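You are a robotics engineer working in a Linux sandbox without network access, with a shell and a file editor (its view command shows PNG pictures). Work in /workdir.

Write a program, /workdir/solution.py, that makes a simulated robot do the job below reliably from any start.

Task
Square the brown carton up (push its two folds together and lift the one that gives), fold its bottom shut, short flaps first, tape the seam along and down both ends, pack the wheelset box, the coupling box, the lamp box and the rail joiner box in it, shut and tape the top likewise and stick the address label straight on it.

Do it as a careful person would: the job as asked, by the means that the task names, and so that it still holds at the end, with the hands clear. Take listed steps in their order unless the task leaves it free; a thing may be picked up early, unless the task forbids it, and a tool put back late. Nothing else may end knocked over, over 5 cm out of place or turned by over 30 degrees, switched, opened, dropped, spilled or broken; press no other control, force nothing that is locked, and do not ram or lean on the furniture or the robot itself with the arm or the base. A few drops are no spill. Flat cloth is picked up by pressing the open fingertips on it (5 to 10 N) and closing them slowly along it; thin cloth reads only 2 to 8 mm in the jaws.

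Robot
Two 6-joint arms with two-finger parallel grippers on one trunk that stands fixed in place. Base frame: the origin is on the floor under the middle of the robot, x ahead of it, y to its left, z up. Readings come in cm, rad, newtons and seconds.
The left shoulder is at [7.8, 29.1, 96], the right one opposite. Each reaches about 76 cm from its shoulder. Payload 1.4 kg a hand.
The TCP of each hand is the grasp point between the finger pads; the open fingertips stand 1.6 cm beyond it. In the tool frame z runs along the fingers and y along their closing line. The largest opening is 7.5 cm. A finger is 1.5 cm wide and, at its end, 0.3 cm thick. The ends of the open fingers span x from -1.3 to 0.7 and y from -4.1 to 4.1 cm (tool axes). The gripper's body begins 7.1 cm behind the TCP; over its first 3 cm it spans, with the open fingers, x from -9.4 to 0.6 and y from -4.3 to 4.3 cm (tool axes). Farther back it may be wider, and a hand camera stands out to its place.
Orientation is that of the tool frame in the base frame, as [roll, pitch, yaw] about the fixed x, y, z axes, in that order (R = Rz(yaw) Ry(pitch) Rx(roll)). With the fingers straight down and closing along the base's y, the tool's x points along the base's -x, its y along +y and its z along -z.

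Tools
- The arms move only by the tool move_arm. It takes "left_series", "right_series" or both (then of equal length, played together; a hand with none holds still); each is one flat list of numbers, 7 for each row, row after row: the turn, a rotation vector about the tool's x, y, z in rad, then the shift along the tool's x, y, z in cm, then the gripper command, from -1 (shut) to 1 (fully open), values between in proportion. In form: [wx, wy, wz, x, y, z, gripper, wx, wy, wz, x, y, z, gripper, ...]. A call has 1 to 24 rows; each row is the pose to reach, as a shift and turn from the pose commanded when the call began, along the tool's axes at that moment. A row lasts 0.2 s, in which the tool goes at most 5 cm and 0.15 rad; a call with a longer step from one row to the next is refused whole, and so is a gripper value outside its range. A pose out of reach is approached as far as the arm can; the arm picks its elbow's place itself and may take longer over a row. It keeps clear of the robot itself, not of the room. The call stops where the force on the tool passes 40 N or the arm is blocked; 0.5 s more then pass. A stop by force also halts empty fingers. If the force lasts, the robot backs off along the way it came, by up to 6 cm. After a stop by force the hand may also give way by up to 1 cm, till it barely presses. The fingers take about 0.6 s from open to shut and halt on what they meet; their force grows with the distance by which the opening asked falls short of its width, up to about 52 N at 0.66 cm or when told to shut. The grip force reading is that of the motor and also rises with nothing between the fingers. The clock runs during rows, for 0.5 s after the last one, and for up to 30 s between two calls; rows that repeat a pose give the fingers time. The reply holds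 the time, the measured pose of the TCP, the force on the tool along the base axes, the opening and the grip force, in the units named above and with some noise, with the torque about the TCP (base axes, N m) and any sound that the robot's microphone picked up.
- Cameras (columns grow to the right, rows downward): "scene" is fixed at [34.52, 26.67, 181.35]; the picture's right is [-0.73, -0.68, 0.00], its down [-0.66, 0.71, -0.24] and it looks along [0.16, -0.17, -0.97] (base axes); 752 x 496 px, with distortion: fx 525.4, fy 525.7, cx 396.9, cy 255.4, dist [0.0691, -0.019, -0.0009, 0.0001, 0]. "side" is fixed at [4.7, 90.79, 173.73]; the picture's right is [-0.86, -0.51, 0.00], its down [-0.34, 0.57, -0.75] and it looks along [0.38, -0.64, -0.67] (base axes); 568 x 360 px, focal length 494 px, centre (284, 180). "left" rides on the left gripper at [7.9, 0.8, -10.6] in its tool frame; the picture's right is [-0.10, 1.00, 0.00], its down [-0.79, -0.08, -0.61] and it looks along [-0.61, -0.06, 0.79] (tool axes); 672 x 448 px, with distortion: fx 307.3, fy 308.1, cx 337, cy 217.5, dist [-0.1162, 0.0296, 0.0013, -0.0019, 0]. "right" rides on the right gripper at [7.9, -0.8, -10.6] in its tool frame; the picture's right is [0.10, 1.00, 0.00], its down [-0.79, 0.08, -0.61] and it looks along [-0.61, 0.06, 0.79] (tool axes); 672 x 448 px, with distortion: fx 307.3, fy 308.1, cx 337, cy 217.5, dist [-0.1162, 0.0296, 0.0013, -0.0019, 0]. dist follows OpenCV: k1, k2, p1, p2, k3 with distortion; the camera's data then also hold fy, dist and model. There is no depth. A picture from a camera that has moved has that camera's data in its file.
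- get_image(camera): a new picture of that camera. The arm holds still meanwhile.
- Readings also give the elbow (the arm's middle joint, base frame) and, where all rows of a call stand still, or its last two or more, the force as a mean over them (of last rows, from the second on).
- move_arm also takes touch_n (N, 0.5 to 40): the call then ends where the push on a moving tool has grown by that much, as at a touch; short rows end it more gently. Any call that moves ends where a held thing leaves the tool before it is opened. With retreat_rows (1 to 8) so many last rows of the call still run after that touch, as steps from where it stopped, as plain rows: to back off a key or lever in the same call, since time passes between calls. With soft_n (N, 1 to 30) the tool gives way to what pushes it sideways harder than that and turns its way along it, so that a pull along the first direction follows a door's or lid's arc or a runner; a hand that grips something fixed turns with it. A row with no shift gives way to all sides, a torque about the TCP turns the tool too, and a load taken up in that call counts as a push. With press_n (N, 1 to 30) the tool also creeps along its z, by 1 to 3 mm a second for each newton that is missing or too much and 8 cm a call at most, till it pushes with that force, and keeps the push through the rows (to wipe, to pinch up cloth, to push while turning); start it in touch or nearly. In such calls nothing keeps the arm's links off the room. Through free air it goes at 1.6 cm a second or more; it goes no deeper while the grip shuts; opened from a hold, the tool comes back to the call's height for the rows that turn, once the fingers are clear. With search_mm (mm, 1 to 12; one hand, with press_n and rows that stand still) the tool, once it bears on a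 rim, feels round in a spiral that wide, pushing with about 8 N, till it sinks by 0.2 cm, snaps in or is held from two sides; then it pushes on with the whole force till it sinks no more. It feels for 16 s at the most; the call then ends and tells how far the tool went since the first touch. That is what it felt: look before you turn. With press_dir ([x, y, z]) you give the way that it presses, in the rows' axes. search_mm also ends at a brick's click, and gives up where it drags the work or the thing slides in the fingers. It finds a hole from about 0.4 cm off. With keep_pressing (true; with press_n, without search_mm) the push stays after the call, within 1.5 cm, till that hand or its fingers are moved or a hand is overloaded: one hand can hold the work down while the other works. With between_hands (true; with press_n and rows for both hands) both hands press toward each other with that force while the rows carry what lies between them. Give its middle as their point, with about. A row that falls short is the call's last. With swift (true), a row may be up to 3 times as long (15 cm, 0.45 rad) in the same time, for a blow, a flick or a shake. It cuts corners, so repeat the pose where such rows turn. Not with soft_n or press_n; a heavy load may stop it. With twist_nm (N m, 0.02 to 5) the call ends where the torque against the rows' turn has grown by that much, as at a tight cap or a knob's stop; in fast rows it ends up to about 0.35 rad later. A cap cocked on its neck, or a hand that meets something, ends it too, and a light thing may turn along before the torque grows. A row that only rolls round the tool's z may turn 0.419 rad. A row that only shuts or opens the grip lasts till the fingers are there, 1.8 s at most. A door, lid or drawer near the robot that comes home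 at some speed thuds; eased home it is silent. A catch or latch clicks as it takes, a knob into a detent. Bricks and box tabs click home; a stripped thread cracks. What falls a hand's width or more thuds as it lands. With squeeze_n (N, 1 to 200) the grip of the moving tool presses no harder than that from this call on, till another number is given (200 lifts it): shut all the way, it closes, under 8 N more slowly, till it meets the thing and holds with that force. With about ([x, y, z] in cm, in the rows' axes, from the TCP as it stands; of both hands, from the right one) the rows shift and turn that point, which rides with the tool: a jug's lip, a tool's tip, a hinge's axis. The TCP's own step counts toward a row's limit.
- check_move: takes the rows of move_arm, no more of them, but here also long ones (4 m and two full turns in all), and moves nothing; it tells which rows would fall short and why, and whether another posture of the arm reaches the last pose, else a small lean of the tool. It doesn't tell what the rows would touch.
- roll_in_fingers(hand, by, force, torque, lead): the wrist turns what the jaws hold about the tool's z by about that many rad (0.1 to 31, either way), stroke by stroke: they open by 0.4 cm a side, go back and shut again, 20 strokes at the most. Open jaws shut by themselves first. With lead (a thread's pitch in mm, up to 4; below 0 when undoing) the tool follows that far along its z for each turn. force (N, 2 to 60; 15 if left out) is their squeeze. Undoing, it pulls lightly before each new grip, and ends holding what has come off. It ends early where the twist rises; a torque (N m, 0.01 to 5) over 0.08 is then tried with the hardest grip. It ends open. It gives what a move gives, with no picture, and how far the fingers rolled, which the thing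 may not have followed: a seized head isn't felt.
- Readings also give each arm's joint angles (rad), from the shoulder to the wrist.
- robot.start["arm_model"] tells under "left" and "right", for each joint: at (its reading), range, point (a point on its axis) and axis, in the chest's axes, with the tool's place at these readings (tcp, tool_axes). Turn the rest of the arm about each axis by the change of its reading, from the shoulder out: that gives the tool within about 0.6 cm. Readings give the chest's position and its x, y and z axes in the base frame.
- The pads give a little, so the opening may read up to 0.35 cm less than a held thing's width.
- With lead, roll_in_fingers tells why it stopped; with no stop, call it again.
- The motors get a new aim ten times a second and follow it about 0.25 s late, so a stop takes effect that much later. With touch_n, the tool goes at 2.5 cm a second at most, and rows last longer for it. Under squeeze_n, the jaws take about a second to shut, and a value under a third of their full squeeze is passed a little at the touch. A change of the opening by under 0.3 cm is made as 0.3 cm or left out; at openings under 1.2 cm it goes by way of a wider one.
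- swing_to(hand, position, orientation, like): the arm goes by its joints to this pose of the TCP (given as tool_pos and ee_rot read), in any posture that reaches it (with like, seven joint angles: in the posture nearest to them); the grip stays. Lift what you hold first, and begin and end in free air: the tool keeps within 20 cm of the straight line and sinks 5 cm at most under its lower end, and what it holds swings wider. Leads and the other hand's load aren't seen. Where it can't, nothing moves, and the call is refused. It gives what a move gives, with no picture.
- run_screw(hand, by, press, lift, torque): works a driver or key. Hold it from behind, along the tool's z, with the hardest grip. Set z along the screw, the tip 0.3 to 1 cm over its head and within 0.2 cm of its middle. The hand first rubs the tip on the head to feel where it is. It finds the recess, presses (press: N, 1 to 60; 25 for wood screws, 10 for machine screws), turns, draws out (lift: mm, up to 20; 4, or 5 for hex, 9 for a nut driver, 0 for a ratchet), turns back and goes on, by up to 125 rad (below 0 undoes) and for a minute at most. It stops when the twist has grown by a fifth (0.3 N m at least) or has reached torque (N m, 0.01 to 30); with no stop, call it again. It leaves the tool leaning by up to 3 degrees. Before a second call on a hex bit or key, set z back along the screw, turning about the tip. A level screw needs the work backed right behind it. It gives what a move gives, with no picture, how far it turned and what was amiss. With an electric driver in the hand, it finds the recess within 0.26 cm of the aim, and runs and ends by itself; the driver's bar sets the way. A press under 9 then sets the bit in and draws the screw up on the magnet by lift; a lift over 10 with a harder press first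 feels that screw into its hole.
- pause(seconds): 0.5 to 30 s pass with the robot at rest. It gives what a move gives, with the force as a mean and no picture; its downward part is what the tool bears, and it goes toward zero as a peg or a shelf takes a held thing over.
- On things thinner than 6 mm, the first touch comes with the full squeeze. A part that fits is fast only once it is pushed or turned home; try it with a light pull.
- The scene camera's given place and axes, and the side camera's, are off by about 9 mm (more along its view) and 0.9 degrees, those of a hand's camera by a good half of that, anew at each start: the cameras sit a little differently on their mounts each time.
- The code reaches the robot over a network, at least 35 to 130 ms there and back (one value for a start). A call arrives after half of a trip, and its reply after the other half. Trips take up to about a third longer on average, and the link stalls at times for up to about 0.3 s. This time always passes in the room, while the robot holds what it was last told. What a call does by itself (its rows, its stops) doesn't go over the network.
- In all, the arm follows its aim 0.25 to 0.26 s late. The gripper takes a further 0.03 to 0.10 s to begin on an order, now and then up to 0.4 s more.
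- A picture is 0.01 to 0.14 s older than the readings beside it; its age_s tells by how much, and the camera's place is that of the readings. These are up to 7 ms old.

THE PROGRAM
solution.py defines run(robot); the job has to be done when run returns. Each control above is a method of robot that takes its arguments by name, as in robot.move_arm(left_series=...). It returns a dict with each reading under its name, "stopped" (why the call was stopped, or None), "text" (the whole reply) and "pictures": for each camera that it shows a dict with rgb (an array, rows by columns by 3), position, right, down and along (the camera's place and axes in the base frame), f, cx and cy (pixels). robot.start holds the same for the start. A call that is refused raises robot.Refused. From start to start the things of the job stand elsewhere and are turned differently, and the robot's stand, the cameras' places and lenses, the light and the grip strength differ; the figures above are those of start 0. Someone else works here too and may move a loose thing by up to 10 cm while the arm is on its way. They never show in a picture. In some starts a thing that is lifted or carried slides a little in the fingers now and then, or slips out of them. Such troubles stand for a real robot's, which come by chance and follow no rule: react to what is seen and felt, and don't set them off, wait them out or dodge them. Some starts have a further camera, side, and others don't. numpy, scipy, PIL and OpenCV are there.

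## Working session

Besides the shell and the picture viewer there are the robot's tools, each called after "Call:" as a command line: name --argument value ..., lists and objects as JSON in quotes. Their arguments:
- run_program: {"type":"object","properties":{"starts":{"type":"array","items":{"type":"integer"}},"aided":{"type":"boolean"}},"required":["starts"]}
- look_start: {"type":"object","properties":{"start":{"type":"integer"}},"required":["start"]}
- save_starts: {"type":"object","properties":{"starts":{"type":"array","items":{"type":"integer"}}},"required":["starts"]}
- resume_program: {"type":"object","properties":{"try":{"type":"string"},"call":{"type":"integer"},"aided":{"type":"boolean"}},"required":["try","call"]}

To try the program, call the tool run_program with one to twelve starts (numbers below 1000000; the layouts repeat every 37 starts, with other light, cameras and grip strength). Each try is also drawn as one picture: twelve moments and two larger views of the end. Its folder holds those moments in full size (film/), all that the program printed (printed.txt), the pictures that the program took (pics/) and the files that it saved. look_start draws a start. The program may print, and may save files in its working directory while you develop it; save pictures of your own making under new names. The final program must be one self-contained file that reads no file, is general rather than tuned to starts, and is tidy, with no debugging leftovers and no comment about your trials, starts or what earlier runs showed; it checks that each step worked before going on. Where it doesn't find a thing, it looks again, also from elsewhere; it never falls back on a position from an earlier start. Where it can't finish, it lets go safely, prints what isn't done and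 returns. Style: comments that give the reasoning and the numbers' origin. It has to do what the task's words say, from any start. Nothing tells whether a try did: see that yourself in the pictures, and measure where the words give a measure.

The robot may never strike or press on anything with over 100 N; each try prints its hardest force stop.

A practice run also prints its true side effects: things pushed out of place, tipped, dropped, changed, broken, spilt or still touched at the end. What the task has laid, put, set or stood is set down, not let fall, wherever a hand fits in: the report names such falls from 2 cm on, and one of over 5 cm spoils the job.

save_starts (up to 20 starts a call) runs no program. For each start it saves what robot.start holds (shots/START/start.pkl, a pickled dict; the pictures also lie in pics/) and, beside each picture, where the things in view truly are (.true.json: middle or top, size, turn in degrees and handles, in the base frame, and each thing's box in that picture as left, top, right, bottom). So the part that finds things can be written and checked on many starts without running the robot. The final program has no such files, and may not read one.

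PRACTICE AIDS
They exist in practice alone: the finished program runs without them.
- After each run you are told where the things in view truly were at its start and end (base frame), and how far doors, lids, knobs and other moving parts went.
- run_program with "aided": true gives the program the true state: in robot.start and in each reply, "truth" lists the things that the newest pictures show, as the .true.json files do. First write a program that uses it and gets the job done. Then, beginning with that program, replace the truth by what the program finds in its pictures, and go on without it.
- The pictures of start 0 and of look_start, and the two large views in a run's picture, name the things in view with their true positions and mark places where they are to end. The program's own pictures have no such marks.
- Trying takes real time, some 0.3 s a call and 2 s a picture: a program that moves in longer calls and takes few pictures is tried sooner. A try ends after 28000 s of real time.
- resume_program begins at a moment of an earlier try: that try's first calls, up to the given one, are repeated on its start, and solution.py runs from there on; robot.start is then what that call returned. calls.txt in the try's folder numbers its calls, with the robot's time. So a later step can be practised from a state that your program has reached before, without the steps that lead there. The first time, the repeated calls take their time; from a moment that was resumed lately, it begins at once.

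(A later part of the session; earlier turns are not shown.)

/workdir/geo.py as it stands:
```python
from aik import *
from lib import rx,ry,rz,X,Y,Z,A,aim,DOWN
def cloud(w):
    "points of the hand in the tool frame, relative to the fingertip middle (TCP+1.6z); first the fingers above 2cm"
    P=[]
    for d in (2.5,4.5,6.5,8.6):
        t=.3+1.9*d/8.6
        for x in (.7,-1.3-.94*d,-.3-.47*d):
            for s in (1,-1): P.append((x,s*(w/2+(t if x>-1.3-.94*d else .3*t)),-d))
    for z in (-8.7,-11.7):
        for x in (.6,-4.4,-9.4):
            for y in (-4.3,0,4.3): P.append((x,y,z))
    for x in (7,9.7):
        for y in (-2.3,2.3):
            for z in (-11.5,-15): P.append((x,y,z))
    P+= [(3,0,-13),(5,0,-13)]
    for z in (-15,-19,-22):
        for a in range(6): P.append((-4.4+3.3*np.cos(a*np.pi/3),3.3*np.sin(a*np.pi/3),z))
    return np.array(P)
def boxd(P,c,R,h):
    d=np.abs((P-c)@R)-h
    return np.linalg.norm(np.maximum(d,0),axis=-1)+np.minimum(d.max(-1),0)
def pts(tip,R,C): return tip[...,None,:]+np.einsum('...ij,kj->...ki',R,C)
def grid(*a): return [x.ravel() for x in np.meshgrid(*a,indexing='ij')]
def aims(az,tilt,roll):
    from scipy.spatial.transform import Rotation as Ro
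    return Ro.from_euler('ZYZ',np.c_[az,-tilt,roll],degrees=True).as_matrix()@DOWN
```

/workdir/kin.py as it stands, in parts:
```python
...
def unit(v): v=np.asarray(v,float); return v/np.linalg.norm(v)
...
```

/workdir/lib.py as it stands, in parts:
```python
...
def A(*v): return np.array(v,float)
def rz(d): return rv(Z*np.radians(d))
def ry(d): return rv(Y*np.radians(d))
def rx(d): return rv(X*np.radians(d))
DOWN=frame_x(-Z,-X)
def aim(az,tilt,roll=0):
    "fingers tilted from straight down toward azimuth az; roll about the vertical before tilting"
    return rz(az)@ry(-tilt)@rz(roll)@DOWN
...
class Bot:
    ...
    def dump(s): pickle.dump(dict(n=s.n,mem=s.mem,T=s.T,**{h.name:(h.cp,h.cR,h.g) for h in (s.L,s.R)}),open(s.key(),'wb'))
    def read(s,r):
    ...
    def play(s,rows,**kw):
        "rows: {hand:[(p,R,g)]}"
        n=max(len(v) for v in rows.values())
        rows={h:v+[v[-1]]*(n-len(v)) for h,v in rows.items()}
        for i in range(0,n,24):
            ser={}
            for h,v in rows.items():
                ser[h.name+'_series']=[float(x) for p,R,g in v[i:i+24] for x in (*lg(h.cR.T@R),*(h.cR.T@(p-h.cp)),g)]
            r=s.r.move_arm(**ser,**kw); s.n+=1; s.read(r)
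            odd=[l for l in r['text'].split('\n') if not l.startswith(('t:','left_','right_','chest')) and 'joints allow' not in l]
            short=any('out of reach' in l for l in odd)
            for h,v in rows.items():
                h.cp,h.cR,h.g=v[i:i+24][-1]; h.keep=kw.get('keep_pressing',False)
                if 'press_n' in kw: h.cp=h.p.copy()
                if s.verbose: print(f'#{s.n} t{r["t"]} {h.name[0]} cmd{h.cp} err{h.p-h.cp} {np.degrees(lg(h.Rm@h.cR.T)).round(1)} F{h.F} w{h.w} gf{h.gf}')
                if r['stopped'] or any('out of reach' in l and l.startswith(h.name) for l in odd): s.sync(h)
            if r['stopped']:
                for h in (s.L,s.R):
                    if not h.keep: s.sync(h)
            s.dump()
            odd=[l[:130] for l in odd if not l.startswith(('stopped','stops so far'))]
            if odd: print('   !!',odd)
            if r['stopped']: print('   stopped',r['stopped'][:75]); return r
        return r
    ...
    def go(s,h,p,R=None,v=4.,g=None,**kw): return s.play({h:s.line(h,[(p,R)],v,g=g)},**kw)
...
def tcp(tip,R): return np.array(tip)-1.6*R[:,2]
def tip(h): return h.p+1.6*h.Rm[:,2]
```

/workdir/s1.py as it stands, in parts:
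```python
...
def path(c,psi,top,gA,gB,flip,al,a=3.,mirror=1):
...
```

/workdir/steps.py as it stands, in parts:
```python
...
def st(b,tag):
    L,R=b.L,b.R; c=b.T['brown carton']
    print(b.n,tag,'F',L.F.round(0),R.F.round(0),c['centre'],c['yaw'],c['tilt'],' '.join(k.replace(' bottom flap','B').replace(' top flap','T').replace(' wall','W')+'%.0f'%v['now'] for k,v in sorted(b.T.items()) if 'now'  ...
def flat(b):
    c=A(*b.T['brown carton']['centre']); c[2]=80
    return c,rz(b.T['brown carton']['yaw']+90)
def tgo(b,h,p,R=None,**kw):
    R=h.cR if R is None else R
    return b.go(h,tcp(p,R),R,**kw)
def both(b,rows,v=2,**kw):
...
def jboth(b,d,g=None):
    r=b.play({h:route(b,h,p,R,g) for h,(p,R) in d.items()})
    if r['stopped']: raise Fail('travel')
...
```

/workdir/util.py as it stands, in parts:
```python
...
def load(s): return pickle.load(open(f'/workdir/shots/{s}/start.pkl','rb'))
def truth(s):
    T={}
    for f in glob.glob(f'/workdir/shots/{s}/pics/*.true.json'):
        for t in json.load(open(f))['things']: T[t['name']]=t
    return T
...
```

```bash
cd /workdir; python3 - <<'E'
import re
s=open('lib.py').read()
s=s.replace("""                if 'press_n' in kw: h.cp=h.p.copy()
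""","""                if 'press_n' in kw: h.cp=h.p.copy()
                elif not r['stopped'] and not short:
                    with open('/workdir/v/log.bin','ab') as f: pickle.dump((h.side,h.cp,h.cR,h.p,h.Rm,h.q,h.F,h.M),f)
""")
open('lib.py','w').write(s)
E
cat >> steps.py <<'E'
def servo(b,goal,n=1):
    "goal {hand:(tip,R,push vector cm)}: command = goal + push, with the measured error across the push taken off"
    for _ in range(n):
        rows={}
        for h,(p,R,u) in goal.items():
            ct=h.cp+1.6*h.cR[:,2]; k=unit(u) if np.linalg.norm(u)>0 else u
            t=ct+p-tip(h); t=t+k*((p+u-t)@k); Rc=R@h.Rm.T@h.cR
            rows[h]=[(t,Rc)]
        both(b,rows,v=1.)
def trial(b,tl,lean,lift,pmax=7,roll=90):
    L,R=b.L,b.R; c,Q=flat(b); e=Q@Y; d=Q@X
    RL=Q@aim(-90,tl,roll); RR=Q@rx(lean)@aim(0,12,0)
    lf=c+10.5*e; rf=c-25*e
    jboth(b,{L:(lf+e*1.3+Z*2,RL),R:(rf-1.5*e+Z*2,RR)},-1)
    for h,p in ((L,lf+e*1.3),(R,rf-1.5*e)):
        tgo(b,h,p-Z,v=.5,touch_n=4); h.z0=tip(h); tgo(b,h,h.z0+Z*.3)
    b.go(L,tcp(L.z0,RL)+RL[:,2]*.5-Z*.4,RL); 
    r0=R.z0+Z*.2+e*2.3
    servo(b,{R:(r0,RR,e*1.5)},2); st(b,'touch')
    r0=tip(R)+Z*lift
    for k in np.arange(1.5,pmax,.9):
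        servo(b,{R:(r0,RR,e*k)})
        if b.T['left wall']['now']>8 or b.last['stopped']: break
    st(b,f'TRIAL {tl} {lean} {lift} k={k:.1f}'); print('    ',tip(L)-L.z0,tip(R)-r0)
    servo(b,{R:(r0,RR,e*1)});servo(b,{R:(r0-Z*lift,RR,e*.5)})
    both(b,{R:[(R.z0+Z*.5,RR),(R.z0+Z*3,RR)],L:[(L.z0+Z*.5,RL),(L.z0+Z*3+e,RL)]})
E
cat > solution.py <<'E'
import sys; sys.path.insert(0,'/workdir')
from steps import *
def run(robot):
    b=Bot(robot); L,R=b.L,b.R; b.verbose=False
    for a in ((30,0,3.5),(30,8,3.5),(38,8,3.5),(22,0,3.5)):
        trial(b,*a)
E
```

```text
(no output)
```

Call:
resume_program --try "025_start31" --call 9 --aided true

```text
start 31: the program ran to its end; ended at 105 s after 72 calls; force stops 0; side effects: none; picture: runs/028_start31/film.png
truly, at the start (base frame, cm): brown carton middle [48.0, 20.5, 80.2], turned -90.0 degrees; wheelset box middle [45.0, -12.7, 83.1], turned 0.0 degrees; brown carton inside top [44.0, 20.5, 87.6], turned -90.0 degrees; coupling box middle [44.9, -22.1, 82.6], turned 2.0 degrees; lamp box middle [55.3, -12.7, 82.8], turned -2.0 degrees; rail joiner box middle [55.0, -22.1, 82.7], turned -2.0 degrees; address label middle [67.0, -17.5, 88.9], turned -90.0 degrees; spares board middle [56.0, -17.5, 80.7], turned -90.0 degrees; brown carton back bottom flap middle [39.7, 6.0, 81.1], turned to 0.0 degrees (shut 90.0, open 0.0); brown carton right bottom flap middle [40.1, 2.7, 80.4], turned to -0.0 degrees (shut 90.0, open 0.0); brown carton front bottom flap middle [39.7, 20.5, 80.2], turned to 0.0 degrees (shut 90.0, open 0.0); brown carton left bottom flap middle [40.1, 23.8, 80.8], turned to 0.0 degrees (shut 90.0, open 0.0); brown carton back wall middle [48.0, 6.0, 81.1], turned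 to 178.0 degrees (shut 90.0, open 0.0); label feeder middle [69.6, -17.5, 85.1], turned -90.0 degrees; brown carton right wall middle [48.0, 2.7, 80.4], turned to 2.0 degrees (shut 90.0, open 0.0); brown carton left wall middle [48.0, 23.8, 80.8], turned to 2.0 degrees (shut 90.0, open 0.0)
truly, at the end (base frame, cm): wheelset box middle [45.0, -12.7, 83.1], turned 0.0 degrees; brown carton inside top [44.1, 22.1, 87.6], turned -88.0 degrees; coupling box middle [44.9, -22.1, 82.6], turned 2.0 degrees; lamp box middle [55.3, -12.7, 82.8], turned -2.0 degrees; rail joiner box middle [55.0, -22.1, 82.7], turned -2.0 degrees; address label middle [67.0, -17.5, 88.9], turned -90.0 degrees; brown carton left wall middle [48.0, 25.5, 80.8], turned to 2.0 degrees (shut 90.0, open 0.0); brown carton right wall middle [48.8, 4.5, 80.4], turned to 2.0 degrees (shut 90.0, open 0.0); brown carton left top flap middle [55.8, 25.8, 80.8], turned to 0.0 degrees (shut 90.0, open 0.0); brown carton left bottom flap middle [40.1, 25.2, 80.8], turned to 0.0 degrees (shut 90.0, open 0.0); brown carton right bottom flap middle [40.9, 4.2, 80.4], turned to -0.1 degrees (shut 90.0, open 0.0); spares board middle [56.0, -17.5, 80.7], turned -90.0 degrees; brown carton back wall middle [48.7, 7.8, 81.1], turned to 178.0 degrees (shut 90.0, open 0.0); brown carton right top flap middle [56.7, 4.8, 80.4], turned to -0.1 degrees (shut 90.0, open 0.0); brown carton front top flap middle [56.4, 22.6, 80.2], turned to 0.1 degrees (shut 90.0, open 0.0); brown carton front bottom flap middle [39.9, 21.9, 80.2], turned to 0.0 degrees (shut 90.0, open 0.0)
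truly, parts that move: brown carton back bottom flap turns from 90 (shut) to 0 (open) degrees: 0 at the start, 0 to 0.2 on the way, 0.2 at the end; brown carton right bottom flap turns from 90 (shut) to 0 (open) degrees: -0 at the start, -0.1 to -0 on the way, -0.1 at the end; brown carton front bottom flap turns from 90 (shut) to 0 (open) degrees: 0 at the start, 0 to 0 on the way, 0 at the end; brown carton left bottom flap turns from 90 (shut) to 0 (open) degrees: 0 at the start, 0 to 0 on the way, 0 at the end; brown carton back wall turns from 90 (shut) to 0 (open) degrees: 178 at the start, 178 to 178 on the way, 178 at the end; brown carton right wall turns from 90 (shut) to 0 (open) degrees: 2 at the start, 2 to 2 on the way, 2 at the end; brown carton left wall turns from 90 (shut) to 0 (open) degrees: 2 at the start, 2 to 2.1 on the way, 2 at the end; brown carton left top flap turns from 90 (shut) to 0 (open) degrees: 0 at the start, 0 to 0 on the way, 0 at the end
   stopped stopped in row 6 (left hand): the force on the tool changed by as much as w
   stopped stopped in row 6 (right hand): the force on the tool changed by as much as 
17 touch F [1. 5. 9.] [ 2. -1.  0.] [48.0, 20.5, 80.2] -90.0 0 leftW2 rightW2
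24 TRIAL 30 0 3.5 k=6.9 F [ 1.  6. 10.] [ -4. -19.   1.] [48.0, 20.5, 80.2] -90.0 0 leftW2 rightW2
     [ 0.05 -0.07 -0.22] [-0.03  0.86 -0.15]
   stopped stopped in row 7 (left hand): the force on the tool changed by as much as w
   stopped stopped in row 6 (right hand): the force on the tool changed by as much as 
35 touch F [ 1.  5. 10.] [ 0. -1.  2.] [48.0, 20.5, 80.2] -90.0 0 leftW2 rightW2
42 TRIAL 30 8 3.5 k=6.9 F [-0.  6. 10.] [  1. -15.   1.] [48.0, 20.5, 80.2] -90.0 0 leftW2 rightW2
     [ 0.03  0.2  -0.21] [ 0.19  1.07 -0.17]
   stopped stopped in row 5 (left hand): the force on the tool changed by as much as w
   stopped stopped in row 5 (right hand): the force on the tool changed by as much as 
53 touch F [-0.  4.  7.] [ 2. -1.  4.] [48.0, 20.5, 80.2] -90.0 0 leftW2 rightW2
60 TRIAL 38 8 3.5 k=6.9 F [ 1.  9. 12.] [ -2. -15.   1.] [48.0, 20.5, 80.2] -90.0 0 leftW2 rightW2
     [-0.1   0.08 -0.18] [-0.1   1.37 -0.22]
   stopped stopped in row 5 (left hand): the force on the tool changed by as much as w
   stopped stopped in row 6 (right hand): the force on the tool changed by as much as 
71 touch F [ 2.  3. 11.] [ 2. -0.  3.] [48.0, 20.5, 80.2] -90.0 0 leftW2 rightW2
78 TRIAL 22 0 3.5 k=6.9 F [ 1.  7. 15.] [ -2. -14.   2.] [48.0, 20.5, 80.2] -90.0 0 leftW2 rightW2
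     [-0.06  0.49 -0.22] [ 0.05  1.46 -0.12]
```

View /workdir/runs/028_start31/film.png

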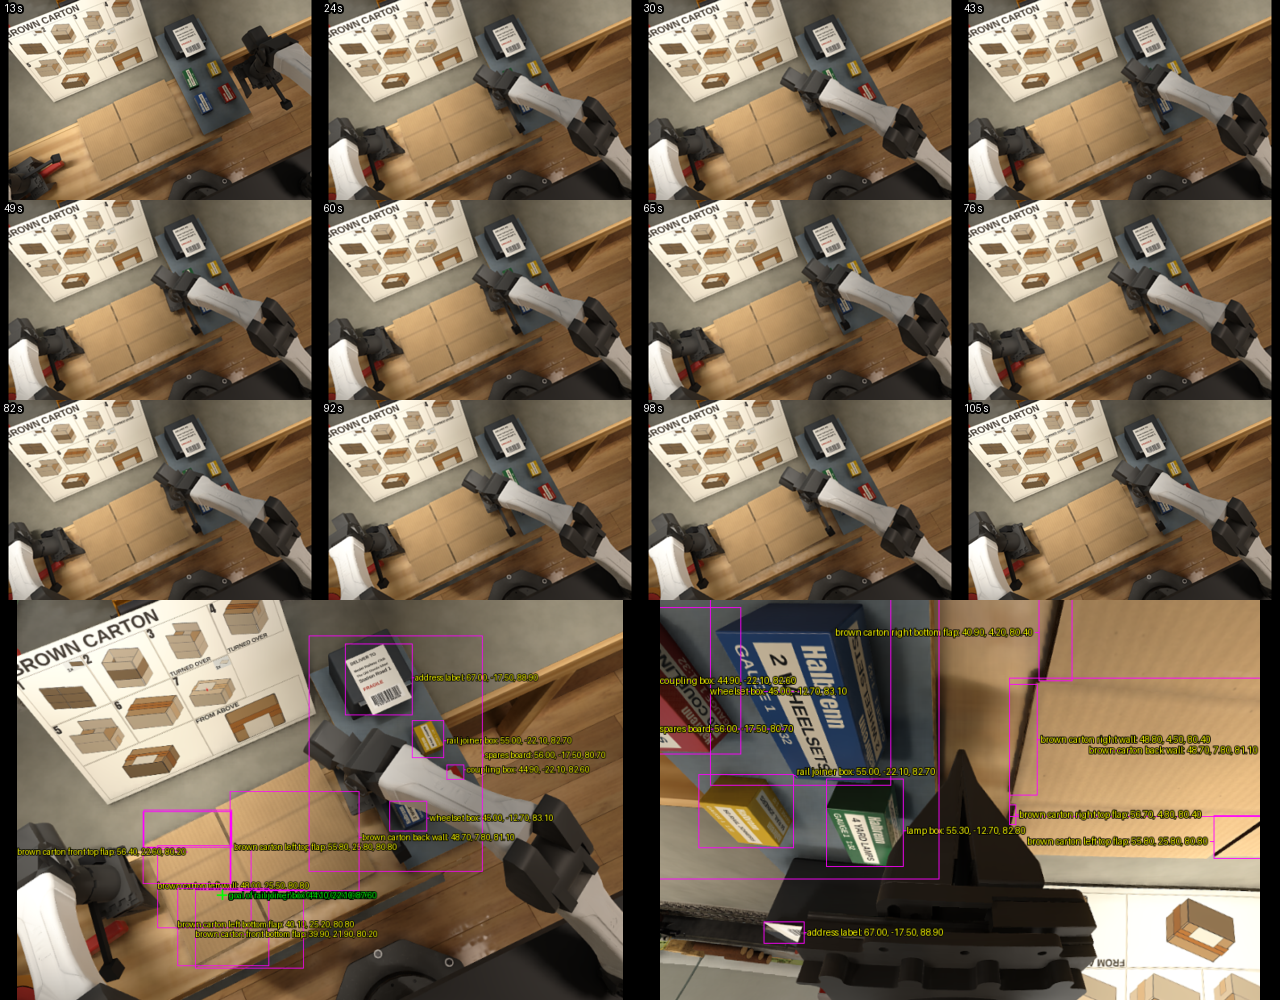

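```bash
cd /workdir; python3 - <<'E'
s=open('steps.py').read()
a=s.index('def flat(b):'); z=s.index('def tgo')
s=s[:a]+'''def flat(b):
    w=b.T['left wall']; d=-A(*w['axis']); Q=rz(np.degrees(np.arctan2(d[1],d[0])))
    c=A(*w['pivot'])+Q@Y*(14.5*np.cos(np.radians(w['now']))-10.5); c[2]=80
    return c,Q
'''+s[z:]
s=s[:s.index('def trial')]+'''def trial(b,tl,lean,lift,pmax=8.5,y0=31.5,h0=.2):
    L,R=b.L,b.R; c,Q=flat(b); e=Q@Y; d=Q@X
    RL=Q@aim(-90,tl,90); RR=Q@rx(lean)@aim(0,12,0)
    lf=c+10.5*e
    both(b,{L:[(lf+e*1.5+Z*3,RL)]})
    tgo(b,L,lf+e*1.5-Z,v=.5,touch_n=4); z=tip(L)[2]; 
    p=lf+e*1.5; p[2]=z+.3; tgo(b,L,p,RL); p=p+e*(y0-p[1])/e[1]; tgo(b,L,p,RL,v=.5)
    c,Q=flat(b); e=Q@Y; rf=c-25*e
    both(b,{R:[(rf-1.5*e+Z*3,RR)]})
    tgo(b,R,rf-1.5*e-Z,v=.5,touch_n=4); R.z0=tip(R); tgo(b,R,R.z0+Z*.3,RR)
    L.z0=p-Z*.3
    b.go(L,tcp(L.z0,RL)+RL[:,2]*.7-Z*.3,RL)
    r0=R.z0+Z*h0+e*1.5
    servo(b,{R:(r0,RR,e*1.5)},2)
    r0=tip(R)+Z*lift
    for k in np.arange(1.5,pmax,1.15):
        servo(b,{R:(r0,RR,e*k)})
        if b.T['left wall']['now']>8 or b.last['stopped']: break
    print(f'TRIAL {tl} {lean} {lift} k={k:.1f}',L.F.round(0),R.F.round(0),'W',b.T['left wall']['now'],'zD',b.T['left wall']['pivot'][2],tip(L)-L.z0,tip(R)-r0)
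    servo(b,{R:(r0,RR,e*1.5)});servo(b,{R:(r0-Z*lift,RR,e*.5)})
    both(b,{R:[(R.z0+Z*.5,RR),(R.z0+Z*3-e,RR)],L:[(L.z0+Z*.5,RL),(L.z0+Z*3+e,RL)]})
'''
open('steps.py','w').write(s)
s=open('lib.py').read()
s=s.replace("print('   stopped',r['stopped'][:75]); return r","\n                if 'touch_n' not in kw: print('   stopped',r['stopped'][:75])\n                return r")
open('lib.py','w').write(s)
E
cat > solution.py <<'E'
import sys; sys.path.insert(0,'/workdir')
from steps import *
def run(robot):
    b=Bot(robot); L,R=b.L,b.R; b.verbose=False
    c,Q=flat(b)
    jboth(b,{L:(c+Y*12+Z*4,aim(-90,20,90)),R:(c-Y*26.5+Z*4,aim(0,12,0))},-1)
    for tl in (5,18,30,42):
        for lean in (-8,4,16,28):
            trial(b,tl,lean,3.5)
E
```

```text
(no output)
```

Call:
resume_program --try "025_start31" --call 9 --aided true

```text
start 31: the program ran to its end; ended at 437 s after 321 calls; force stops 0; side effects: none; picture: runs/029_start31/film.png
truly, at the start (base frame, cm): brown carton middle [48.0, 20.5, 80.2], turned -90.0 degrees; wheelset box middle [45.0, -12.7, 83.1], turned 0.0 degrees; brown carton inside top [44.0, 20.5, 87.6], turned -90.0 degrees; coupling box middle [44.9, -22.1, 82.6], turned 2.0 degrees; lamp box middle [55.3, -12.7, 82.8], turned -2.0 degrees; rail joiner box middle [55.0, -22.1, 82.7], turned -2.0 degrees; address label middle [67.0, -17.5, 88.9], turned -90.0 degrees; spares board middle [56.0, -17.5, 80.7], turned -90.0 degrees; brown carton back bottom flap middle [39.7, 6.0, 81.1], turned to 0.0 degrees (shut 90.0, open 0.0); brown carton right bottom flap middle [40.1, 2.7, 80.4], turned to -0.0 degrees (shut 90.0, open 0.0); brown carton front bottom flap middle [39.7, 20.5, 80.2], turned to 0.0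 degrees (shut 90.0, open 0.0); brown carton left bottom flap middle [40.1, 23.8, 80.8], turned to 0.0 degrees (shut 90.0, open 0.0); brown carton back wall middle [48.0, 6.0, 81.1], turned to 178.0 degrees (shut 90.0, open 0.0); label feeder middle [69.6, -17.5, 85.1], turned -90.0 degrees; brown carton right wall middle [48.0, 2.7, 80.4], turned to 2.0 degrees (shut 90.0, open 0.0); brown carton left wall middle [48.0, 23.8, 80.8], turned to 2.0 degrees (shut 90.0, open 0.0)
truly, at the end (base frame, cm): wheelset box middle [45.0, -12.7, 83.1], turned 0.0 degrees; brown carton inside top [44.5, 24.2, 87.6], turned -94.0 degrees; coupling box middle [44.9, -22.1, 82.6], turned 2.0 degrees; lamp box middle [55.3, -12.7, 82.8], turned -2.0 degrees; rail joiner box middle [55.0, -22.1, 82.7], turned -2.0 degrees; address label middle [67.0, -17.5, 88.9], turned -90.0 degrees; brown carton left wall middle [48.6, 27.2, 80.8], turned to 2.0 degrees (shut 90.0, open 0.0); brown carton left bottom flap middle [40.8, 27.8, 80.8], turned to 0.3 degrees (shut 90.0, open 0.0); brown carton left top flap middle [56.5, 26.7, 80.8], turned to 0.1 degrees (shut 90.0, open 0.0); brown carton right wall middle [47.3, 6.3, 80.4], turned to 2.0 degrees (shut 90.0, open 0.0); brown carton front bottom flap middle [40.2, 24.5, 80.2], turned to 0.0 degrees (shut 90.0, open 0.0); brown carton front top flap middle [56.7, 23.4, 80.2], turned to 0.2 degrees (shut 90.0, open 0.0); brown carton right bottom flap middle [39.4, 6.8, 80.4], turned to 0.0 degrees (shut 90.0, open 0.0); brown carton right top flap middle [55.1, 5.8, 80.4], turned to 0.0 degrees (shut 90.0, open 0.0); brown carton back wall middle [47.5, 9.5, 81.1], turned to 178.0 degrees (shut 90.0, open 0.0); spares board middle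 [56.0, -17.5, 80.7], turned -90.0 degrees
truly, parts that move: brown carton back bottom flap turns from 90 (shut) to 0 (open) degrees: 0 at the start, 0 to 0.5 on the way, 0.4 at the end; brown carton right bottom flap turns from 90 (shut) to 0 (open) degrees: -0 at the start, -0.1 to 0.3 on the way, 0 at the end; brown carton front bottom flap turns from 90 (shut) to 0 (open) degrees: 0 at the start, 0 to 0.1 on the way, 0 at the end; brown carton left bottom flap turns from 90 (shut) to 0 (open) degrees: 0 at the start, 0 to 0.3 on the way, 0.3 at the end; brown carton back wall turns from 90 (shut) to 0 (open) degrees: 178 at the start, 177.8 to 178 on the way, 178 at the end; brown carton right wall turns from 90 (shut) to 0 (open) degrees: 2 at the start, 2 to 2.2 on the way, 2 at the end; brown carton left wall turns from 90 (shut) to 0 (open) degrees: 2 at the start, 2 to 2.2 on the way, 2 at the end; brown carton left top flap turns from 90 (shut) to 0 (open) degrees: 0 at the start, 0 to 0.3 on the way, 0.1 at the end
2]
TRIAL 18 28 3.5 k=8.4 [ 2.  9. 18.] [ -5. -25.   1.] W 2.0 zD 82.1 [ 0.02  1.3  -0.27] [ 0.42  2.09 -0.53]
TRIAL 30 -8 3.5 k=8.4 [ 2.  7. 13.] [ -3. -19.   1.] W 2.0 zD 82.4 [ 0.04  0.07 -0.25] [-0.14  0.89 -0.15]
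TRIAL 30 4 3.5 k=8.4 [ 3.  7. 12.] [ -0. -18.   1.] W 2.0 zD 82.2 [-0.05  0.24 -0.27] [ 0.03  1.15 -0.45]
TRIAL 30 16 3.5 k=8.4 [ 2. 12. 14.] [ -5. -18.   1.] W 2.0 zD 82.2 [-0.21  1.27 -0.34] [ 0.3   2.55 -0.15]
TRIAL 30 28 3.5 k=8.4 [-0. -0. -1.] [-2. -2.  0.] W 2.0 zD 80.9 [-0.09 -0.26 -0.75] [ 0.62  8.42 -0.02]
   !! ['left hand out of reach, approached as far as the arm can: row 1 (row 1: joint 4 at its end (1 is at the shoulder); short by 1.0 cm']
   !! ['left hand out of reach, approached as far as the arm can: row 2 (row 2: joint 4 at its end (1 is at the shoulder); short by 0.5 cm']
TRIAL 42 -8 3.5 k=8.4 [ 1.  8. 10.] [  4. -13.   2.] W 2.0 zD 82.3 [-0.2  -0.23 -0.1 ] [ 0.05  1.22 -0.19]
   !! ['left hand out of reach, approached as far as the arm can: row 3 (row 3: joint 4 at its end (1 is at the shoulder); short by 1.5 cm']
   !! ['left hand out of reach, approached as far as the arm can: row 1 (row 1: joint 4 at its end (1 is at the shoulder); short by 0.8 cm']
TRIAL 42 4 3.5 k=8.4 [ 2. 12.  9.] [  1. -14.   2.] W 2.0 zD 82.1 [-0.22  0.42 -0.63] [ 0.02  1.93 -0.39]
   !! ['left hand out of reach, approached as far as the arm can: row 4 (row 4: joint 4 at its end (1 is at the shoulder); short by 1.4 cm']
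   !! ['left hand out of reach, approached as far as the arm can: row 1 (row 1: joint 4 at its end (1 is at the shoulder); short by 0.9 cm']
   !! ['left hand out of reach, approached as far as the arm can: row 1 (row 1: joint 4 at its end (1 is at the shoulder); short by 0.6 cm']
TRIAL 42 16 3.5 k=8.4 [0. 0. 0.] [-2. -2. -0.] W 2.0 zD 80.9 [-0.02 -0.44 -0.73] [0.45 8.48 0.03]
   !! ['left hand out of reach, approached as far as the arm can: row 3 (row 3: joint 4 at its end (1 is at the shoulder); short by 0.8 cm']
   !! ['left hand out of reach, approached as far as the arm can: row 1 (row 1: joint 4 at its end (1 is at the shoulder); short by 0.9 cm']
   !! ['left hand out of reach, approached as far as the arm can: row 1 (row 1: joint 4 at its end (1 is at the shoulder); short by 2.0 cm']
TRIAL 42 28 3.5 k=8.4 [-1. -1.  0.] [-3. -2. -2.] W 2.0 zD 80.9 [ 0.03 -0.43 -0.69] [ 0.53  8.39 -0.02]
   !! ['left hand out of reach, approached as far as the arm can: row 3 (row 3: joint 4 at its end (1 is at the shoulder); short by 1.5 cm']
```

```bash
cd /workdir; grep TRIAL runs/029*/printed.txt | head -8; cat > fitk.py <<'E'
import pickle,numpy as np
from util import *; from kin import *; from aik import aik
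np.set_printoptions(precision=2,suppress=True,linewidth=200)
D=[]
f=open('v/log.bin','rb')
while True:
    try: D.append(pickle.load(f))
    except EOFError: break
m=load(31); K={1:Kin(m['arm_model']['left'],np.array(m['chest position'])),-1:Kin(m['arm_model']['right'],np.array(m['chest position']))}
dq=[];tau=[]
for side,cp,cR,p,R,q,F,M in D:
    pp,RR,P,Ax=K[side].fk(q,True)
    Jv=np.cross(Ax,pp-P).T; Jw=Ax.T
    e=np.r_[p-cp,lg(R@cR.T)]
    dq.append(np.linalg.solve(np.vstack([Jv,Jw]),e)); tau.append(Jv.T@F/100+Jw.T@M)
dq=np.array(dq);tau=np.array(tau); print(len(dq))
for j in range(6):
    k=np.polyfit(dq[:,j],tau[:,j],1); print(j,k,np.std(tau[:,j]-np.polyval(k,dq[:,j])),np.std(tau[:,j]),np.degrees(np.abs(dq[:,j]).max()))
E
python3 fitk.py
```

```text
TRIAL 5 -8 3.5 k=8.4 [ 2.  4. 16.] [  2. -13.   2.] W 2.2 zD 82.2 [ 0.    0.96 -0.2 ] [ 0.17  1.85 -0.37]
TRIAL 5 4 3.5 k=8.4 [ 1.  5. 14.] [ -3. -18.   1.] W 2.0 zD 82.3 [-0.07  0.83 -0.22] [ 0.28  1.71 -0.  ]
TRIAL 5 16 3.5 k=8.4 [ 1.  6. 14.] [ -2. -18.   1.] W 2.0 zD 82.1 [-0.09  1.49 -0.22] [ 0.12  2.32 -0.36]
TRIAL 5 28 3.5 k=8.4 [-0. 10. 12.] [ -1. -16.   2.] W 2.0 zD 82.2 [-0.03  2.87 -0.22] [-0.03  3.74 -0.17]
TRIAL 18 -8 3.5 k=8.4 [ 1.  6. 13.] [  0. -17.   2.] W 2.0 zD 82.5 [ 0.02  0.28 -0.22] [0.41 1.4  0.25]
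TRIAL 18 4 3.5 k=8.4 [ 2.  5. 14.] [ -3. -18.   2.] W 2.0 zD 82.2 [ 0.03  0.35 -0.26] [ 0.12  1.18 -0.35]
TRIAL 18 16 3.5 k=8.4 [ 3.  7. 16.] [  1. -18.   1.] W 2.0 zD 82.1 [ 0.03  0.6  -0.23] [ 0.07  1.48 -0.52]
TRIAL 18 28 3.5 k=8.4 [ 2.  9. 18.] [ -5. -25.   1.] W 2.0 zD 82.1 [ 0.02  1.3  -0.27] [ 0.42  2.09 -0.53]
361
0 [246.36  -0.48] 1.3046321023605991 2.212271228597831 1.7437259418837032
1 [ 6.22 -0.11] 1.2498730506477402 1.2579224709662686 19.988339091649287
2 [3.56 0.4 ] 1.3226533648791816 1.3341160543751767 43.31603310381422
3 [12.52  0.19] 0.7356955087239941 0.9982032424171637 18.622722021124183
4 [11.25  0.1 ] 0.31380148108695666 0.7816543985243691 13.99952924474908
5 [10.41 -0.03] 0.1390083175118614 0.2797255322006071 4.750469975685283
```

```bash
cd /workdir; sed -i "s/print(f'TRIAL {tl} {lean} {lift} k/print(f'TRIAL {tl} {lean} {lift} h{h0} k/" steps.py; cat > solution.py <<'E'
import sys; sys.path.insert(0,'/workdir')
from steps import *
def run(robot):
    b=Bot(robot); L,R=b.L,b.R; b.verbose=False
    c,Q=flat(b)
    jboth(b,{L:(c+Y*12+Z*4,aim(-90,20,90)),R:(c-Y*26.5+Z*4,aim(0,12,0))},-1)
    for tl in (24,32):
        for h0 in (.4,.55,.7,.85):
            trial(b,tl,30,3,h0=h0,y0=32)
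    trial(b,0,-15,3,pmax=12,y0=32)
    trial(b,30,0,3,pmax=12,y0=32)
E
```

```text
(no output)
```

Call:
resume_program --try "025_start31" --call 9 --aided true

```text
start 31: the program ran to its end; ended at 278 s after 200 calls; force stops 1, the hardest at 40 N; side effects: none; picture: runs/030_start31/film.png
truly, at the start (base frame, cm): brown carton middle [48.0, 20.5, 80.2], turned -90.0 degrees; wheelset box middle [45.0, -12.7, 83.1], turned 0.0 degrees; brown carton inside top [44.0, 20.5, 87.6], turned -90.0 degrees; coupling box middle [44.9, -22.1, 82.6], turned 2.0 degrees; lamp box middle [55.3, -12.7, 82.8], turned -2.0 degrees; rail joiner box middle [55.0, -22.1, 82.7], turned -2.0 degrees; address label middle [67.0, -17.5, 88.9], turned -90.0 degrees; spares board middle [56.0, -17.5, 80.7], turned -90.0 degrees; brown carton back bottom flap middle [39.7, 6.0, 81.1], turned to 0.0 degrees (shut 90.0, open 0.0); brown carton right bottom flap middle [40.1, 2.7, 80.4], turned to -0.0 degrees (shut 90.0, open 0.0); brown carton front bottom flap middle [39.7, 20.5, 80.2], turned to 0.0 degrees (shut 90.0, open 0.0); brown carton left bottom flap middle [40.1, 23.8, 80.8], turned to 0.0 degrees (shut 90.0, open 0.0); brown carton back wall middle [48.0, 6.0, 81.1], turned to 178.0 degrees (shut 90.0, open 0.0); label feeder middle [69.6, -17.5, 85.1], turned -90.0 degrees; brown carton right wall middle [48.0, 2.7, 80.4], turned to 2.0 degrees (shut 90.0, open 0.0); brown carton left wall middle [48.0, 23.8, 80.8], turned to 2.0 degrees (shut 90.0, open 0.0)
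truly, at the end (base frame, cm): wheelset box middle [45.0, -12.7, 83.1], turned 0.0 degrees; brown carton inside top [43.1, 22.3, 87.6], turned -96.0 degrees; coupling box middle [44.9, -22.1, 82.6], turned 2.0 degrees; lamp box middle [55.3, -12.7, 82.8], turned -2.0 degrees; rail joiner box middle [55.0, -22.1, 82.7], turned -2.0 degrees; address label middle [67.0, -17.5, 88.9], turned -90.0 degrees; brown carton left wall middle [47.4, 25.1, 80.8], turned to 2.0 degrees (shut 90.0, open 0.0); brown carton right wall middle [45.1, 4.2, 80.4], turned to 2.0 degrees (shut 90.0, open 0.0); brown carton left top flap middle [55.2, 24.2, 80.8], turned to 0.3 degrees (shut 90.0, open 0.0); brown carton left bottom flap middle [39.6, 25.9, 80.8], turned to 0.3 degrees (shut 90.0, open 0.0); brown carton right bottom flap middle [37.3, 5.0, 80.4], turned to 0.0 degrees (shut 90.0, open 0.0); brown carton back wall middle [45.5, 7.4, 81.1], turned to 178.0 degrees (shut 90.0, open 0.0); brown carton front top flap middle [55.3, 20.9, 80.2], turned to 0.0 degrees (shut 90.0, open 0.0); brown carton front bottom flap middle [38.9, 22.7, 80.2], turned to 0.0 degrees (shut 90.0, open 0.0); brown carton back bottom flap middle [37.3, 8.3, 81.0], turned to 0.4 degrees (shut 90.0, open 0.0); brown carton back top flap middle [53.7, 6.5, 81.0], turned to 0.4 degrees (shut 90.0, open 0.0)
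truly, parts that move: brown carton back bottom flap turns from 90 (shut) to 0 (open) degrees: 0 at the start, 0 to 0.5 on the way, 0.4 at the end; brown carton right bottom flap turns from 90 (shut) to 0 (open) degrees: -0 at the start, -0.1 to 0.1 on the way, 0 at the end; brown carton front bottom flap turns from 90 (shut) to 0 (open) degrees: 0 at the start, 0 to 0 on the way, 0 at the end; brown carton left bottom flap turns from 90 (shut) to 0 (open) degrees: 0 at the start, 0 to 0.3 on the way, 0.3 at the end; brown carton back wall turns from 90 (shut) to 0 (open) degrees: 178 at the start, 168.9 to 178 on the way, 178 at the end; brown carton right wall turns from 90 (shut) to 0 (open) degrees: 2 at the start, 2 to 11.1 on the way, 2 at the end; brown carton left wall turns from 90 (shut) to 0 (open) degrees: 2 at the start, 2 to 11.1 on the way, 2 at the end; brown carton left top flap turns from 90 (shut) to 0 (open) degrees: 0 at the start, 0 to 0.3 on the way, 0.3 at the end
TRIAL 24 30 3 h0.4 k=3.8 [ 2.  5. 12.] [ -2. -12.  -0.] W 11.1 zD 83.2 [ 0.08 -0.02 -0.18] [ 0.01  0.75 -0.53]
TRIAL 24 30 3 h0.55 k=8.4 [ 2. 10. 16.] [  1. -23.   3.] W 2.0 zD 81.9 [-0.09  1.08 -0.31] [ 0.42  2.26 -0.46]
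TRIAL 24 30 3 h0.7 k=8.4 [ 2. 11. 15.] [ -0. -24.   2.] W 2.0 zD 81.9 [-0.14  1.18 -0.27] [ 0.52  2.24 -0.5 ]
TRIAL 24 30 3 h0.85 k=4.9 [ 3.  6. 12.] [ -2. -17.   2.] W 11.1 zD 83.2 [ 0.05  0.15 -0.24] [-0.1   0.78 -0.58]
TRIAL 32 30 3 h0.4 k=8.4 [ 3. 13. 17.] [ -1. -22.   2.] W 2.0 zD 81.8 [-0.27  1.   -0.23] [ 0.1   2.38 -0.61]
   stopped stopped in row 7 (left hand): the force on the tool passed its limit at 40 
TRIAL 32 30 3 h0.55 k=8.4 [ 1. -0.  0.] [-2. -1. -0.] W 2.0 zD 80.9 [-0.09 -0.4  -0.86] [ 0.44  8.25 -0.07]
TRIAL 32 30 3 h0.7 k=8.4 [ 2. 15. 18.] [ -3. -23.   2.] W 2.0 zD 82.0 [-0.    1.62 -0.41] [ 0.41  2.35 -0.32]
TRIAL 32 30 3 h0.85 k=8.4 [ 3. 13. 17.] [ -6. -23.   2.] W 2.0 zD 81.8 [-0.2   0.97 -0.2 ] [ 0.24  2.26 -0.75]
   !! ['right hand out of reach, approached as far as the arm can: row 1 (row 1: joint 4 at its end (1 is at the shoulder); short by 0.6 c']
   !! ['right hand out of reach, approached as far as the arm can: row 1 (row 1: joint 4 at its end (1 is at the shoulder); short by 0.7 c']
   !! ['right hand out of reach, approached as far as the arm can: row 1 (row 1: joint 4 at its end (1 is at the shoulder); short by 0.7 c']
   !! ['right hand out of reach, approached as far as the arm can: row 1 (row 1: joint 4 at its end (1 is at the shoulder); short by 0.6 c']
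   !! ['right hand out of reach, approached as far as the arm can: row 1 (row 1: joint 4 at its end (1 is at the shoulder); short by 0.9 c']
   !! ['right hand out of reach, approached as far as the arm can: row 1 (row 1: joint 4 at its end (1 is at the shoulder); short by 0.8 c']
   !! ['right hand out of reach, approached as far as the arm can: row 1 (row 1: joint 4 at its end (1 is at the shoulder); short by 0.8 c']
   !! ['right hand out of reach, approached as far as the arm can: row 1 (row 1: joint 4 at its end (1 is at the shoulder); short by 0.8 c']
TRIAL 0 -15 3 h0.2 k=11.8 [ 1.  6. 10.] [ -0. -12.  -0.] W 2.2 zD 82.0 [ 0.09  1.92 -0.17] [ 1.87  2.32 -0.08]
   !! ['right hand out of reach, approached as far as the arm can: row 2 (row 2: joint 4 at its end (1 is at the shoulder); short by 0.7 c']
TRIAL 30 0 3 h0.2 k=11.8 [ 3. 10. 15.] [ -5. -24.   1.] W 2.0 zD 82.1 [ 0.07  0.7  -0.24] [ 0.31  1.68 -0.22]
```

```bash
cd /workdir; python3 - <<'E'
s=open('steps.py').read()
s=s[:s.index('def trial')]+'''def place(b,h,p,R,n=2,tol=.06):
    tgo(b,h,p,R,v=1)
    for _ in range(n):
        if np.linalg.norm(tip(h)-p)<tol: break
        tgo(b,h,h.cp+1.6*h.cR[:,2]+(p-tip(h))*.8,R)
def trial(b,tl,lean,lift,pmax=8.5,y0=32,h0=.2):
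    L,R=b.L,b.R; c,Q=flat(b); e=Q@Y; d=Q@X
    RL=Q@rz(15)@ry(-12)@aim(-90,tl,90); RR=Q@rz(-12)@ry(-14)@rx(lean)@DOWN
    lf=c+10.5*e+d*.3
    both(b,{L:[(lf+e*1.5+Z*3,RL)]})
    tgo(b,L,lf+e*1.5-Z,v=.5,touch_n=4); z=tip(L)[2]; 
    p=lf+e*1.5; p[2]=z+.15; tgo(b,L,p,RL); p=p+e*(y0-p[1])/e[1]; tgo(b,L,p,RL,v=.5)
    c,Q=flat(b); e=Q@Y; rf=c-25*e+d*.3
    both(b,{R:[(rf-1.3*e+Z*3,RR)]})
    tgo(b,R,rf-1.3*e-Z,v=.5,touch_n=4); R.z0=tip(R); r0=R.z0+Z*h0; place(b,R,r0,RR)
    L.z0=p-Z*.15
    b.go(L,tcp(L.z0,RL)+RL[:,2]*.7-Z*.3,RL)
    b.go(R,R.cp+e*2.5,v=.5); hc=tip(R)[2]-R.z0[2]; r0=tip(R)
    servo(b,{R:(r0+Z*1,RR,e*1.5)})
    r0=r0+Z*lift
    for k in np.arange(1.5,pmax,1.15):
        servo(b,{R:(r0,RR,e*k)})
        if b.T['left wall']['now']>8 or b.last['stopped']: break
    print(f'TRIAL {tl} {lean} h{h0} {hc:.2f} z{z:.2f} {R.z0[2]:.2f} k={k:.1f}',R.F.round(0),'W',b.T['left wall']['now'],'zD',b.T['left wall']['pivot'][2],tip(L)-L.z0,tip(R)-r0)
    servo(b,{R:(r0,RR,e*1.5)});servo(b,{R:(r0-Z*lift,RR,e*.5)})
    both(b,{R:[(R.z0+Z*.5,RR),(R.z0+Z*3-e,RR)],L:[(L.z0+Z*.5,RL),(L.z0+Z*3+e,RL)]})
'''
open('steps.py','w').write(s)
s=open('lib.py').read()
s=s.replace("if odd: print('   !!',odd)","if odd and odd[0][:22]!=getattr(s,'odd',0): print('   !!',odd); s.odd=odd[0][:22]")
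open('lib.py','w').write(s)
E
cat > solution.py <<'E'
import sys; sys.path.insert(0,'/workdir')
from steps import *
def run(robot):
    b=Bot(robot); L,R=b.L,b.R; b.verbose=False
    c,Q=flat(b)
    jboth(b,{L:(c+Y*12+Z*4,aim(-90,20,90)),R:(c-Y*26.5+Z*4,aim(0,12,0))},-1)
    for tl in (20,28):
        for h0 in (.3,.45,.6,.75,.9):
            trial(b,tl,30,3,h0=h0,y0=32)
E
```

```text
(no output)
```

Call:
resume_program --try "025_start31" --call 9 --aided true

```text
start 31: the program ran to its end; ended at 276 s after 204 calls; force stops 0; side effects: none; picture: runs/031_start31/film.png
truly, at the start (base frame, cm): brown carton middle [48.0, 20.5, 80.2], turned -90.0 degrees; wheelset box middle [45.0, -12.7, 83.1], turned 0.0 degrees; brown carton inside top [44.0, 20.5, 87.6], turned -90.0 degrees; coupling box middle [44.9, -22.1, 82.6], turned 2.0 degrees; lamp box middle [55.3, -12.7, 82.8], turned -2.0 degrees; rail joiner box middle [55.0, -22.1, 82.7], turned -2.0 degrees; address label middle [67.0, -17.5, 88.9], turned -90.0 degrees; spares board middle [56.0, -17.5, 80.7], turned -90.0 degrees; brown carton back bottom flap middle [39.7, 6.0, 81.1], turned to 0.0 degrees (shut 90.0, open 0.0); brown carton right bottom flap middle [40.1, 2.7, 80.4], turned to -0.0 degrees (shut 90.0, open 0.0); brown carton front bottom flap middle [39.7, 20.5, 80.2], turned to 0.0 degrees (shut 90.0, open 0.0); brown carton left bottom flap middle [40.1, 23.8, 80.8], turned to 0.0 degrees (shut 90.0, open 0.0); brown carton back wall middle [48.0, 6.0, 81.1], turned to 178.0 degrees (shut 90.0, open 0.0); label feeder middle [69.6, -17.5, 85.1], turned -90.0 degrees; brown carton right wall middle [48.0, 2.7, 80.4], turned to 2.0 degrees (shut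 90.0, open 0.0); brown carton left wall middle [48.0, 23.8, 80.8], turned to 2.0 degrees (shut 90.0, open 0.0)
truly, at the end (base frame, cm): wheelset box middle [45.0, -12.7, 83.1], turned 0.0 degrees; brown carton inside top [43.8, 20.8, 87.6], turned -91.0 degrees; coupling box middle [44.9, -22.1, 82.6], turned 2.0 degrees; lamp box middle [55.3, -12.7, 82.8], turned -2.0 degrees; rail joiner box middle [55.0, -22.1, 82.7], turned -2.0 degrees; address label middle [67.0, -17.5, 88.9], turned -90.0 degrees; brown carton left wall middle [47.8, 24.0, 80.8], turned to 2.0 degrees (shut 90.0, open 0.0); brown carton right wall middle [47.4, 3.0, 80.4], turned to 2.0 degrees (shut 90.0, open 0.0); brown carton left bottom flap middle [39.9, 24.1, 80.8], turned to 0.1 degrees (shut 90.0, open 0.0); brown carton left top flap middle [55.7, 23.9, 80.8], turned to 0.1 degrees (shut 90.0, open 0.0); brown carton right bottom flap middle [39.6, 3.1, 80.4], turned to 0.0 degrees (shut 90.0, open 0.0); brown carton right top flap middle [55.3, 2.9, 80.4], turned to 0.1 degrees (shut 90.0, open 0.0); brown carton back wall middle [47.5, 6.3, 81.1], turned to 178.0 degrees (shut 90.0, open 0.0); spares board middle [56.0, -17.5, 80.7], turned -90.0 degrees; brown carton front bottom flap middle [39.5, 20.9, 80.2], turned to 0.1 degrees (shut 90.0, open 0.0); brown carton front top flap middle [56.0, 20.6, 80.2], turned to 0.2 degrees (shut 90.0, open 0.0)
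truly, parts that move: brown carton back bottom flap turns from 90 (shut) to 0 (open) degrees: 0 at the start, 0 to 0.4 on the way, 0.4 at the end; brown carton right bottom flap turns from 90 (shut) to 0 (open) degrees: -0 at the start, -0.1 to -0 on the way, 0 at the end; brown carton front bottom flap turns from 90 (shut) to 0 (open) degrees: 0 at the start, -0.1 to 0.2 on the way, 0.1 at the end; brown carton left bottom flap turns from 90 (shut) to 0 (open) degrees: 0 at the start, 0 to 0.1 on the way, 0.1 at the end; brown carton back wall turns from 90 (shut) to 0 (open) degrees: 178 at the start, 168.4 to 178 on the way, 178 at the end; brown carton right wall turns from 90 (shut) to 0 (open) degrees: 2 at the start, 2 to 11.6 on the way, 2 at the end; brown carton left wall turns from 90 (shut) to 0 (open) degrees: 2 at the start, 2 to 11.6 on the way, 2 at the end; brown carton left top flap turns from 90 (shut) to 0 (open) degrees: 0 at the start, 0 to 0.1 on the way, 0.1 at the end
TRIAL 20 30 h0.3 0.27 z80.26 80.64 k=8.4 [ -3. -23.   1.] W 2.0 zD 81.8 [ 0.29  1.05 -0.24] [ 0.18  2.2  -0.7 ]
TRIAL 20 30 h0.45 0.25 z80.25 80.67 k=8.4 [  1. -24.   2.] W 2.0 zD 81.8 [ 0.27  1.14 -0.26] [ 0.27  2.   -0.51]
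TRIAL 20 30 h0.6 0.38 z80.26 80.67 k=4.9 [  0. -15.   1.] W 10.1 zD 83.0 [-0.05  0.19 -0.23] [-0.07  0.67 -0.69]
TRIAL 20 30 h0.75 0.66 z80.27 80.69 k=3.8 [  2. -10.   1.] W 11.3 zD 83.3 [-0.08  0.18 -0.23] [-0.04  0.74 -0.52]
TRIAL 20 30 h0.9 0.76 z80.28 80.68 k=3.8 [ -3. -13.   1.] W 11.6 zD 83.3 [ 0.06  0.11 -0.21] [ 0.08  0.68 -0.59]
TRIAL 28 30 h0.3 0.06 z80.32 80.68 k=8.4 [ -2. -20.   1.] W 2.0 zD 81.9 [ 1.08  1.76 -0.27] [ 0.09  2.83 -0.41]
TRIAL 28 30 h0.45 0.48 z80.33 81.24 k=8.4 [-2. -1. -1.] W 2.0 zD 80.9 [-0.03 -0.08 -0.2 ] [0.08 8.23 0.06]
TRIAL 28 30 h0.6 0.70 z80.31 80.93 k=8.4 [-2. -0.  0.] W 2.0 zD 80.9 [ 0.03 -0.11 -0.19] [ 0.16  8.28 -0.06]
TRIAL 28 30 h0.75 0.46 z80.31 80.67 k=4.9 [ -0. -16.   2.] W 10.7 zD 83.2 [ 0.01 -0.05 -0.19] [-0.    0.73 -0.64]
TRIAL 28 30 h0.9 1.07 z80.31 80.67 k=8.4 [-2. -2. -0.] W 2.0 zD 81.0 [ 0.02 -0.13 -0.17] [0.16 8.29 0.09]
```

```bash
cd /workdir
cat > tab3.py <<'E'
from util import *; from lib import *; from aik import aik
for s in range(37):
    T=truth(s); w=T.get('brown carton left wall') ; 
    d=-A(*w['axis']); Q=rz(np.degrees(np.arctan2(d[1],d[0]))); c=A(*w['pivot'])+Q@Y*4; c[2]=80; e=Q@Y
    g=T.get('red tape gun'); bd=T['spares board']
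    RL=Q@rz(15)@ry(-12)@aim(-90,24,90); RR=Q@rz(-12)@ry(-14)@rx(30)@DOWN
    mL=aik(1,tcp(c+11*e,RL),RL); mR=aik(-1,tcp(c-25*e,RR),RR)
    Qb=rz(bd['yaw']); gap=abs((Qb.T@(c-25*e-A(*bd['centre'])))[0])-9.5
    print(s,c[:2].round(0),round(np.degrees(np.arctan2(d[1],d[0]))),'gun',g and (A(*g['handles'][0])[:2].round(0),g['yaw']),'board',A(*bd['centre'])[:2].round(0),bd['yaw'],'gap %.1f'%gap,'m %.2f %.2f'%(mL[1],mR[1]))
E
python3 tab3.py
```

```text
0 [48. 27.] 23 gun None board [ 62. -13.] -92.0 gap 7.8 m 1.08 -0.45
1 [43. 20.] 0 gun None board [ 51. -18.] -90.0 gap 3.5 m 1.04 1.12
2 [51. 20.] 1 gun None board [ 57. -18.] -92.0 gap 3.3 m 0.72 0.70
3 [45. 33.] 12 gun None board [ 61. -13.] 75.0 gap 8.3 m 0.93 0.20Traceback (most recent call last):
  File "/workdir/tab3.py", line 5, in <module>
    g=T.get('red tape gun'); bd=T['spares board']
                                ~^^^^^^^^^^^^^^^^
KeyError: 'spares board'
```

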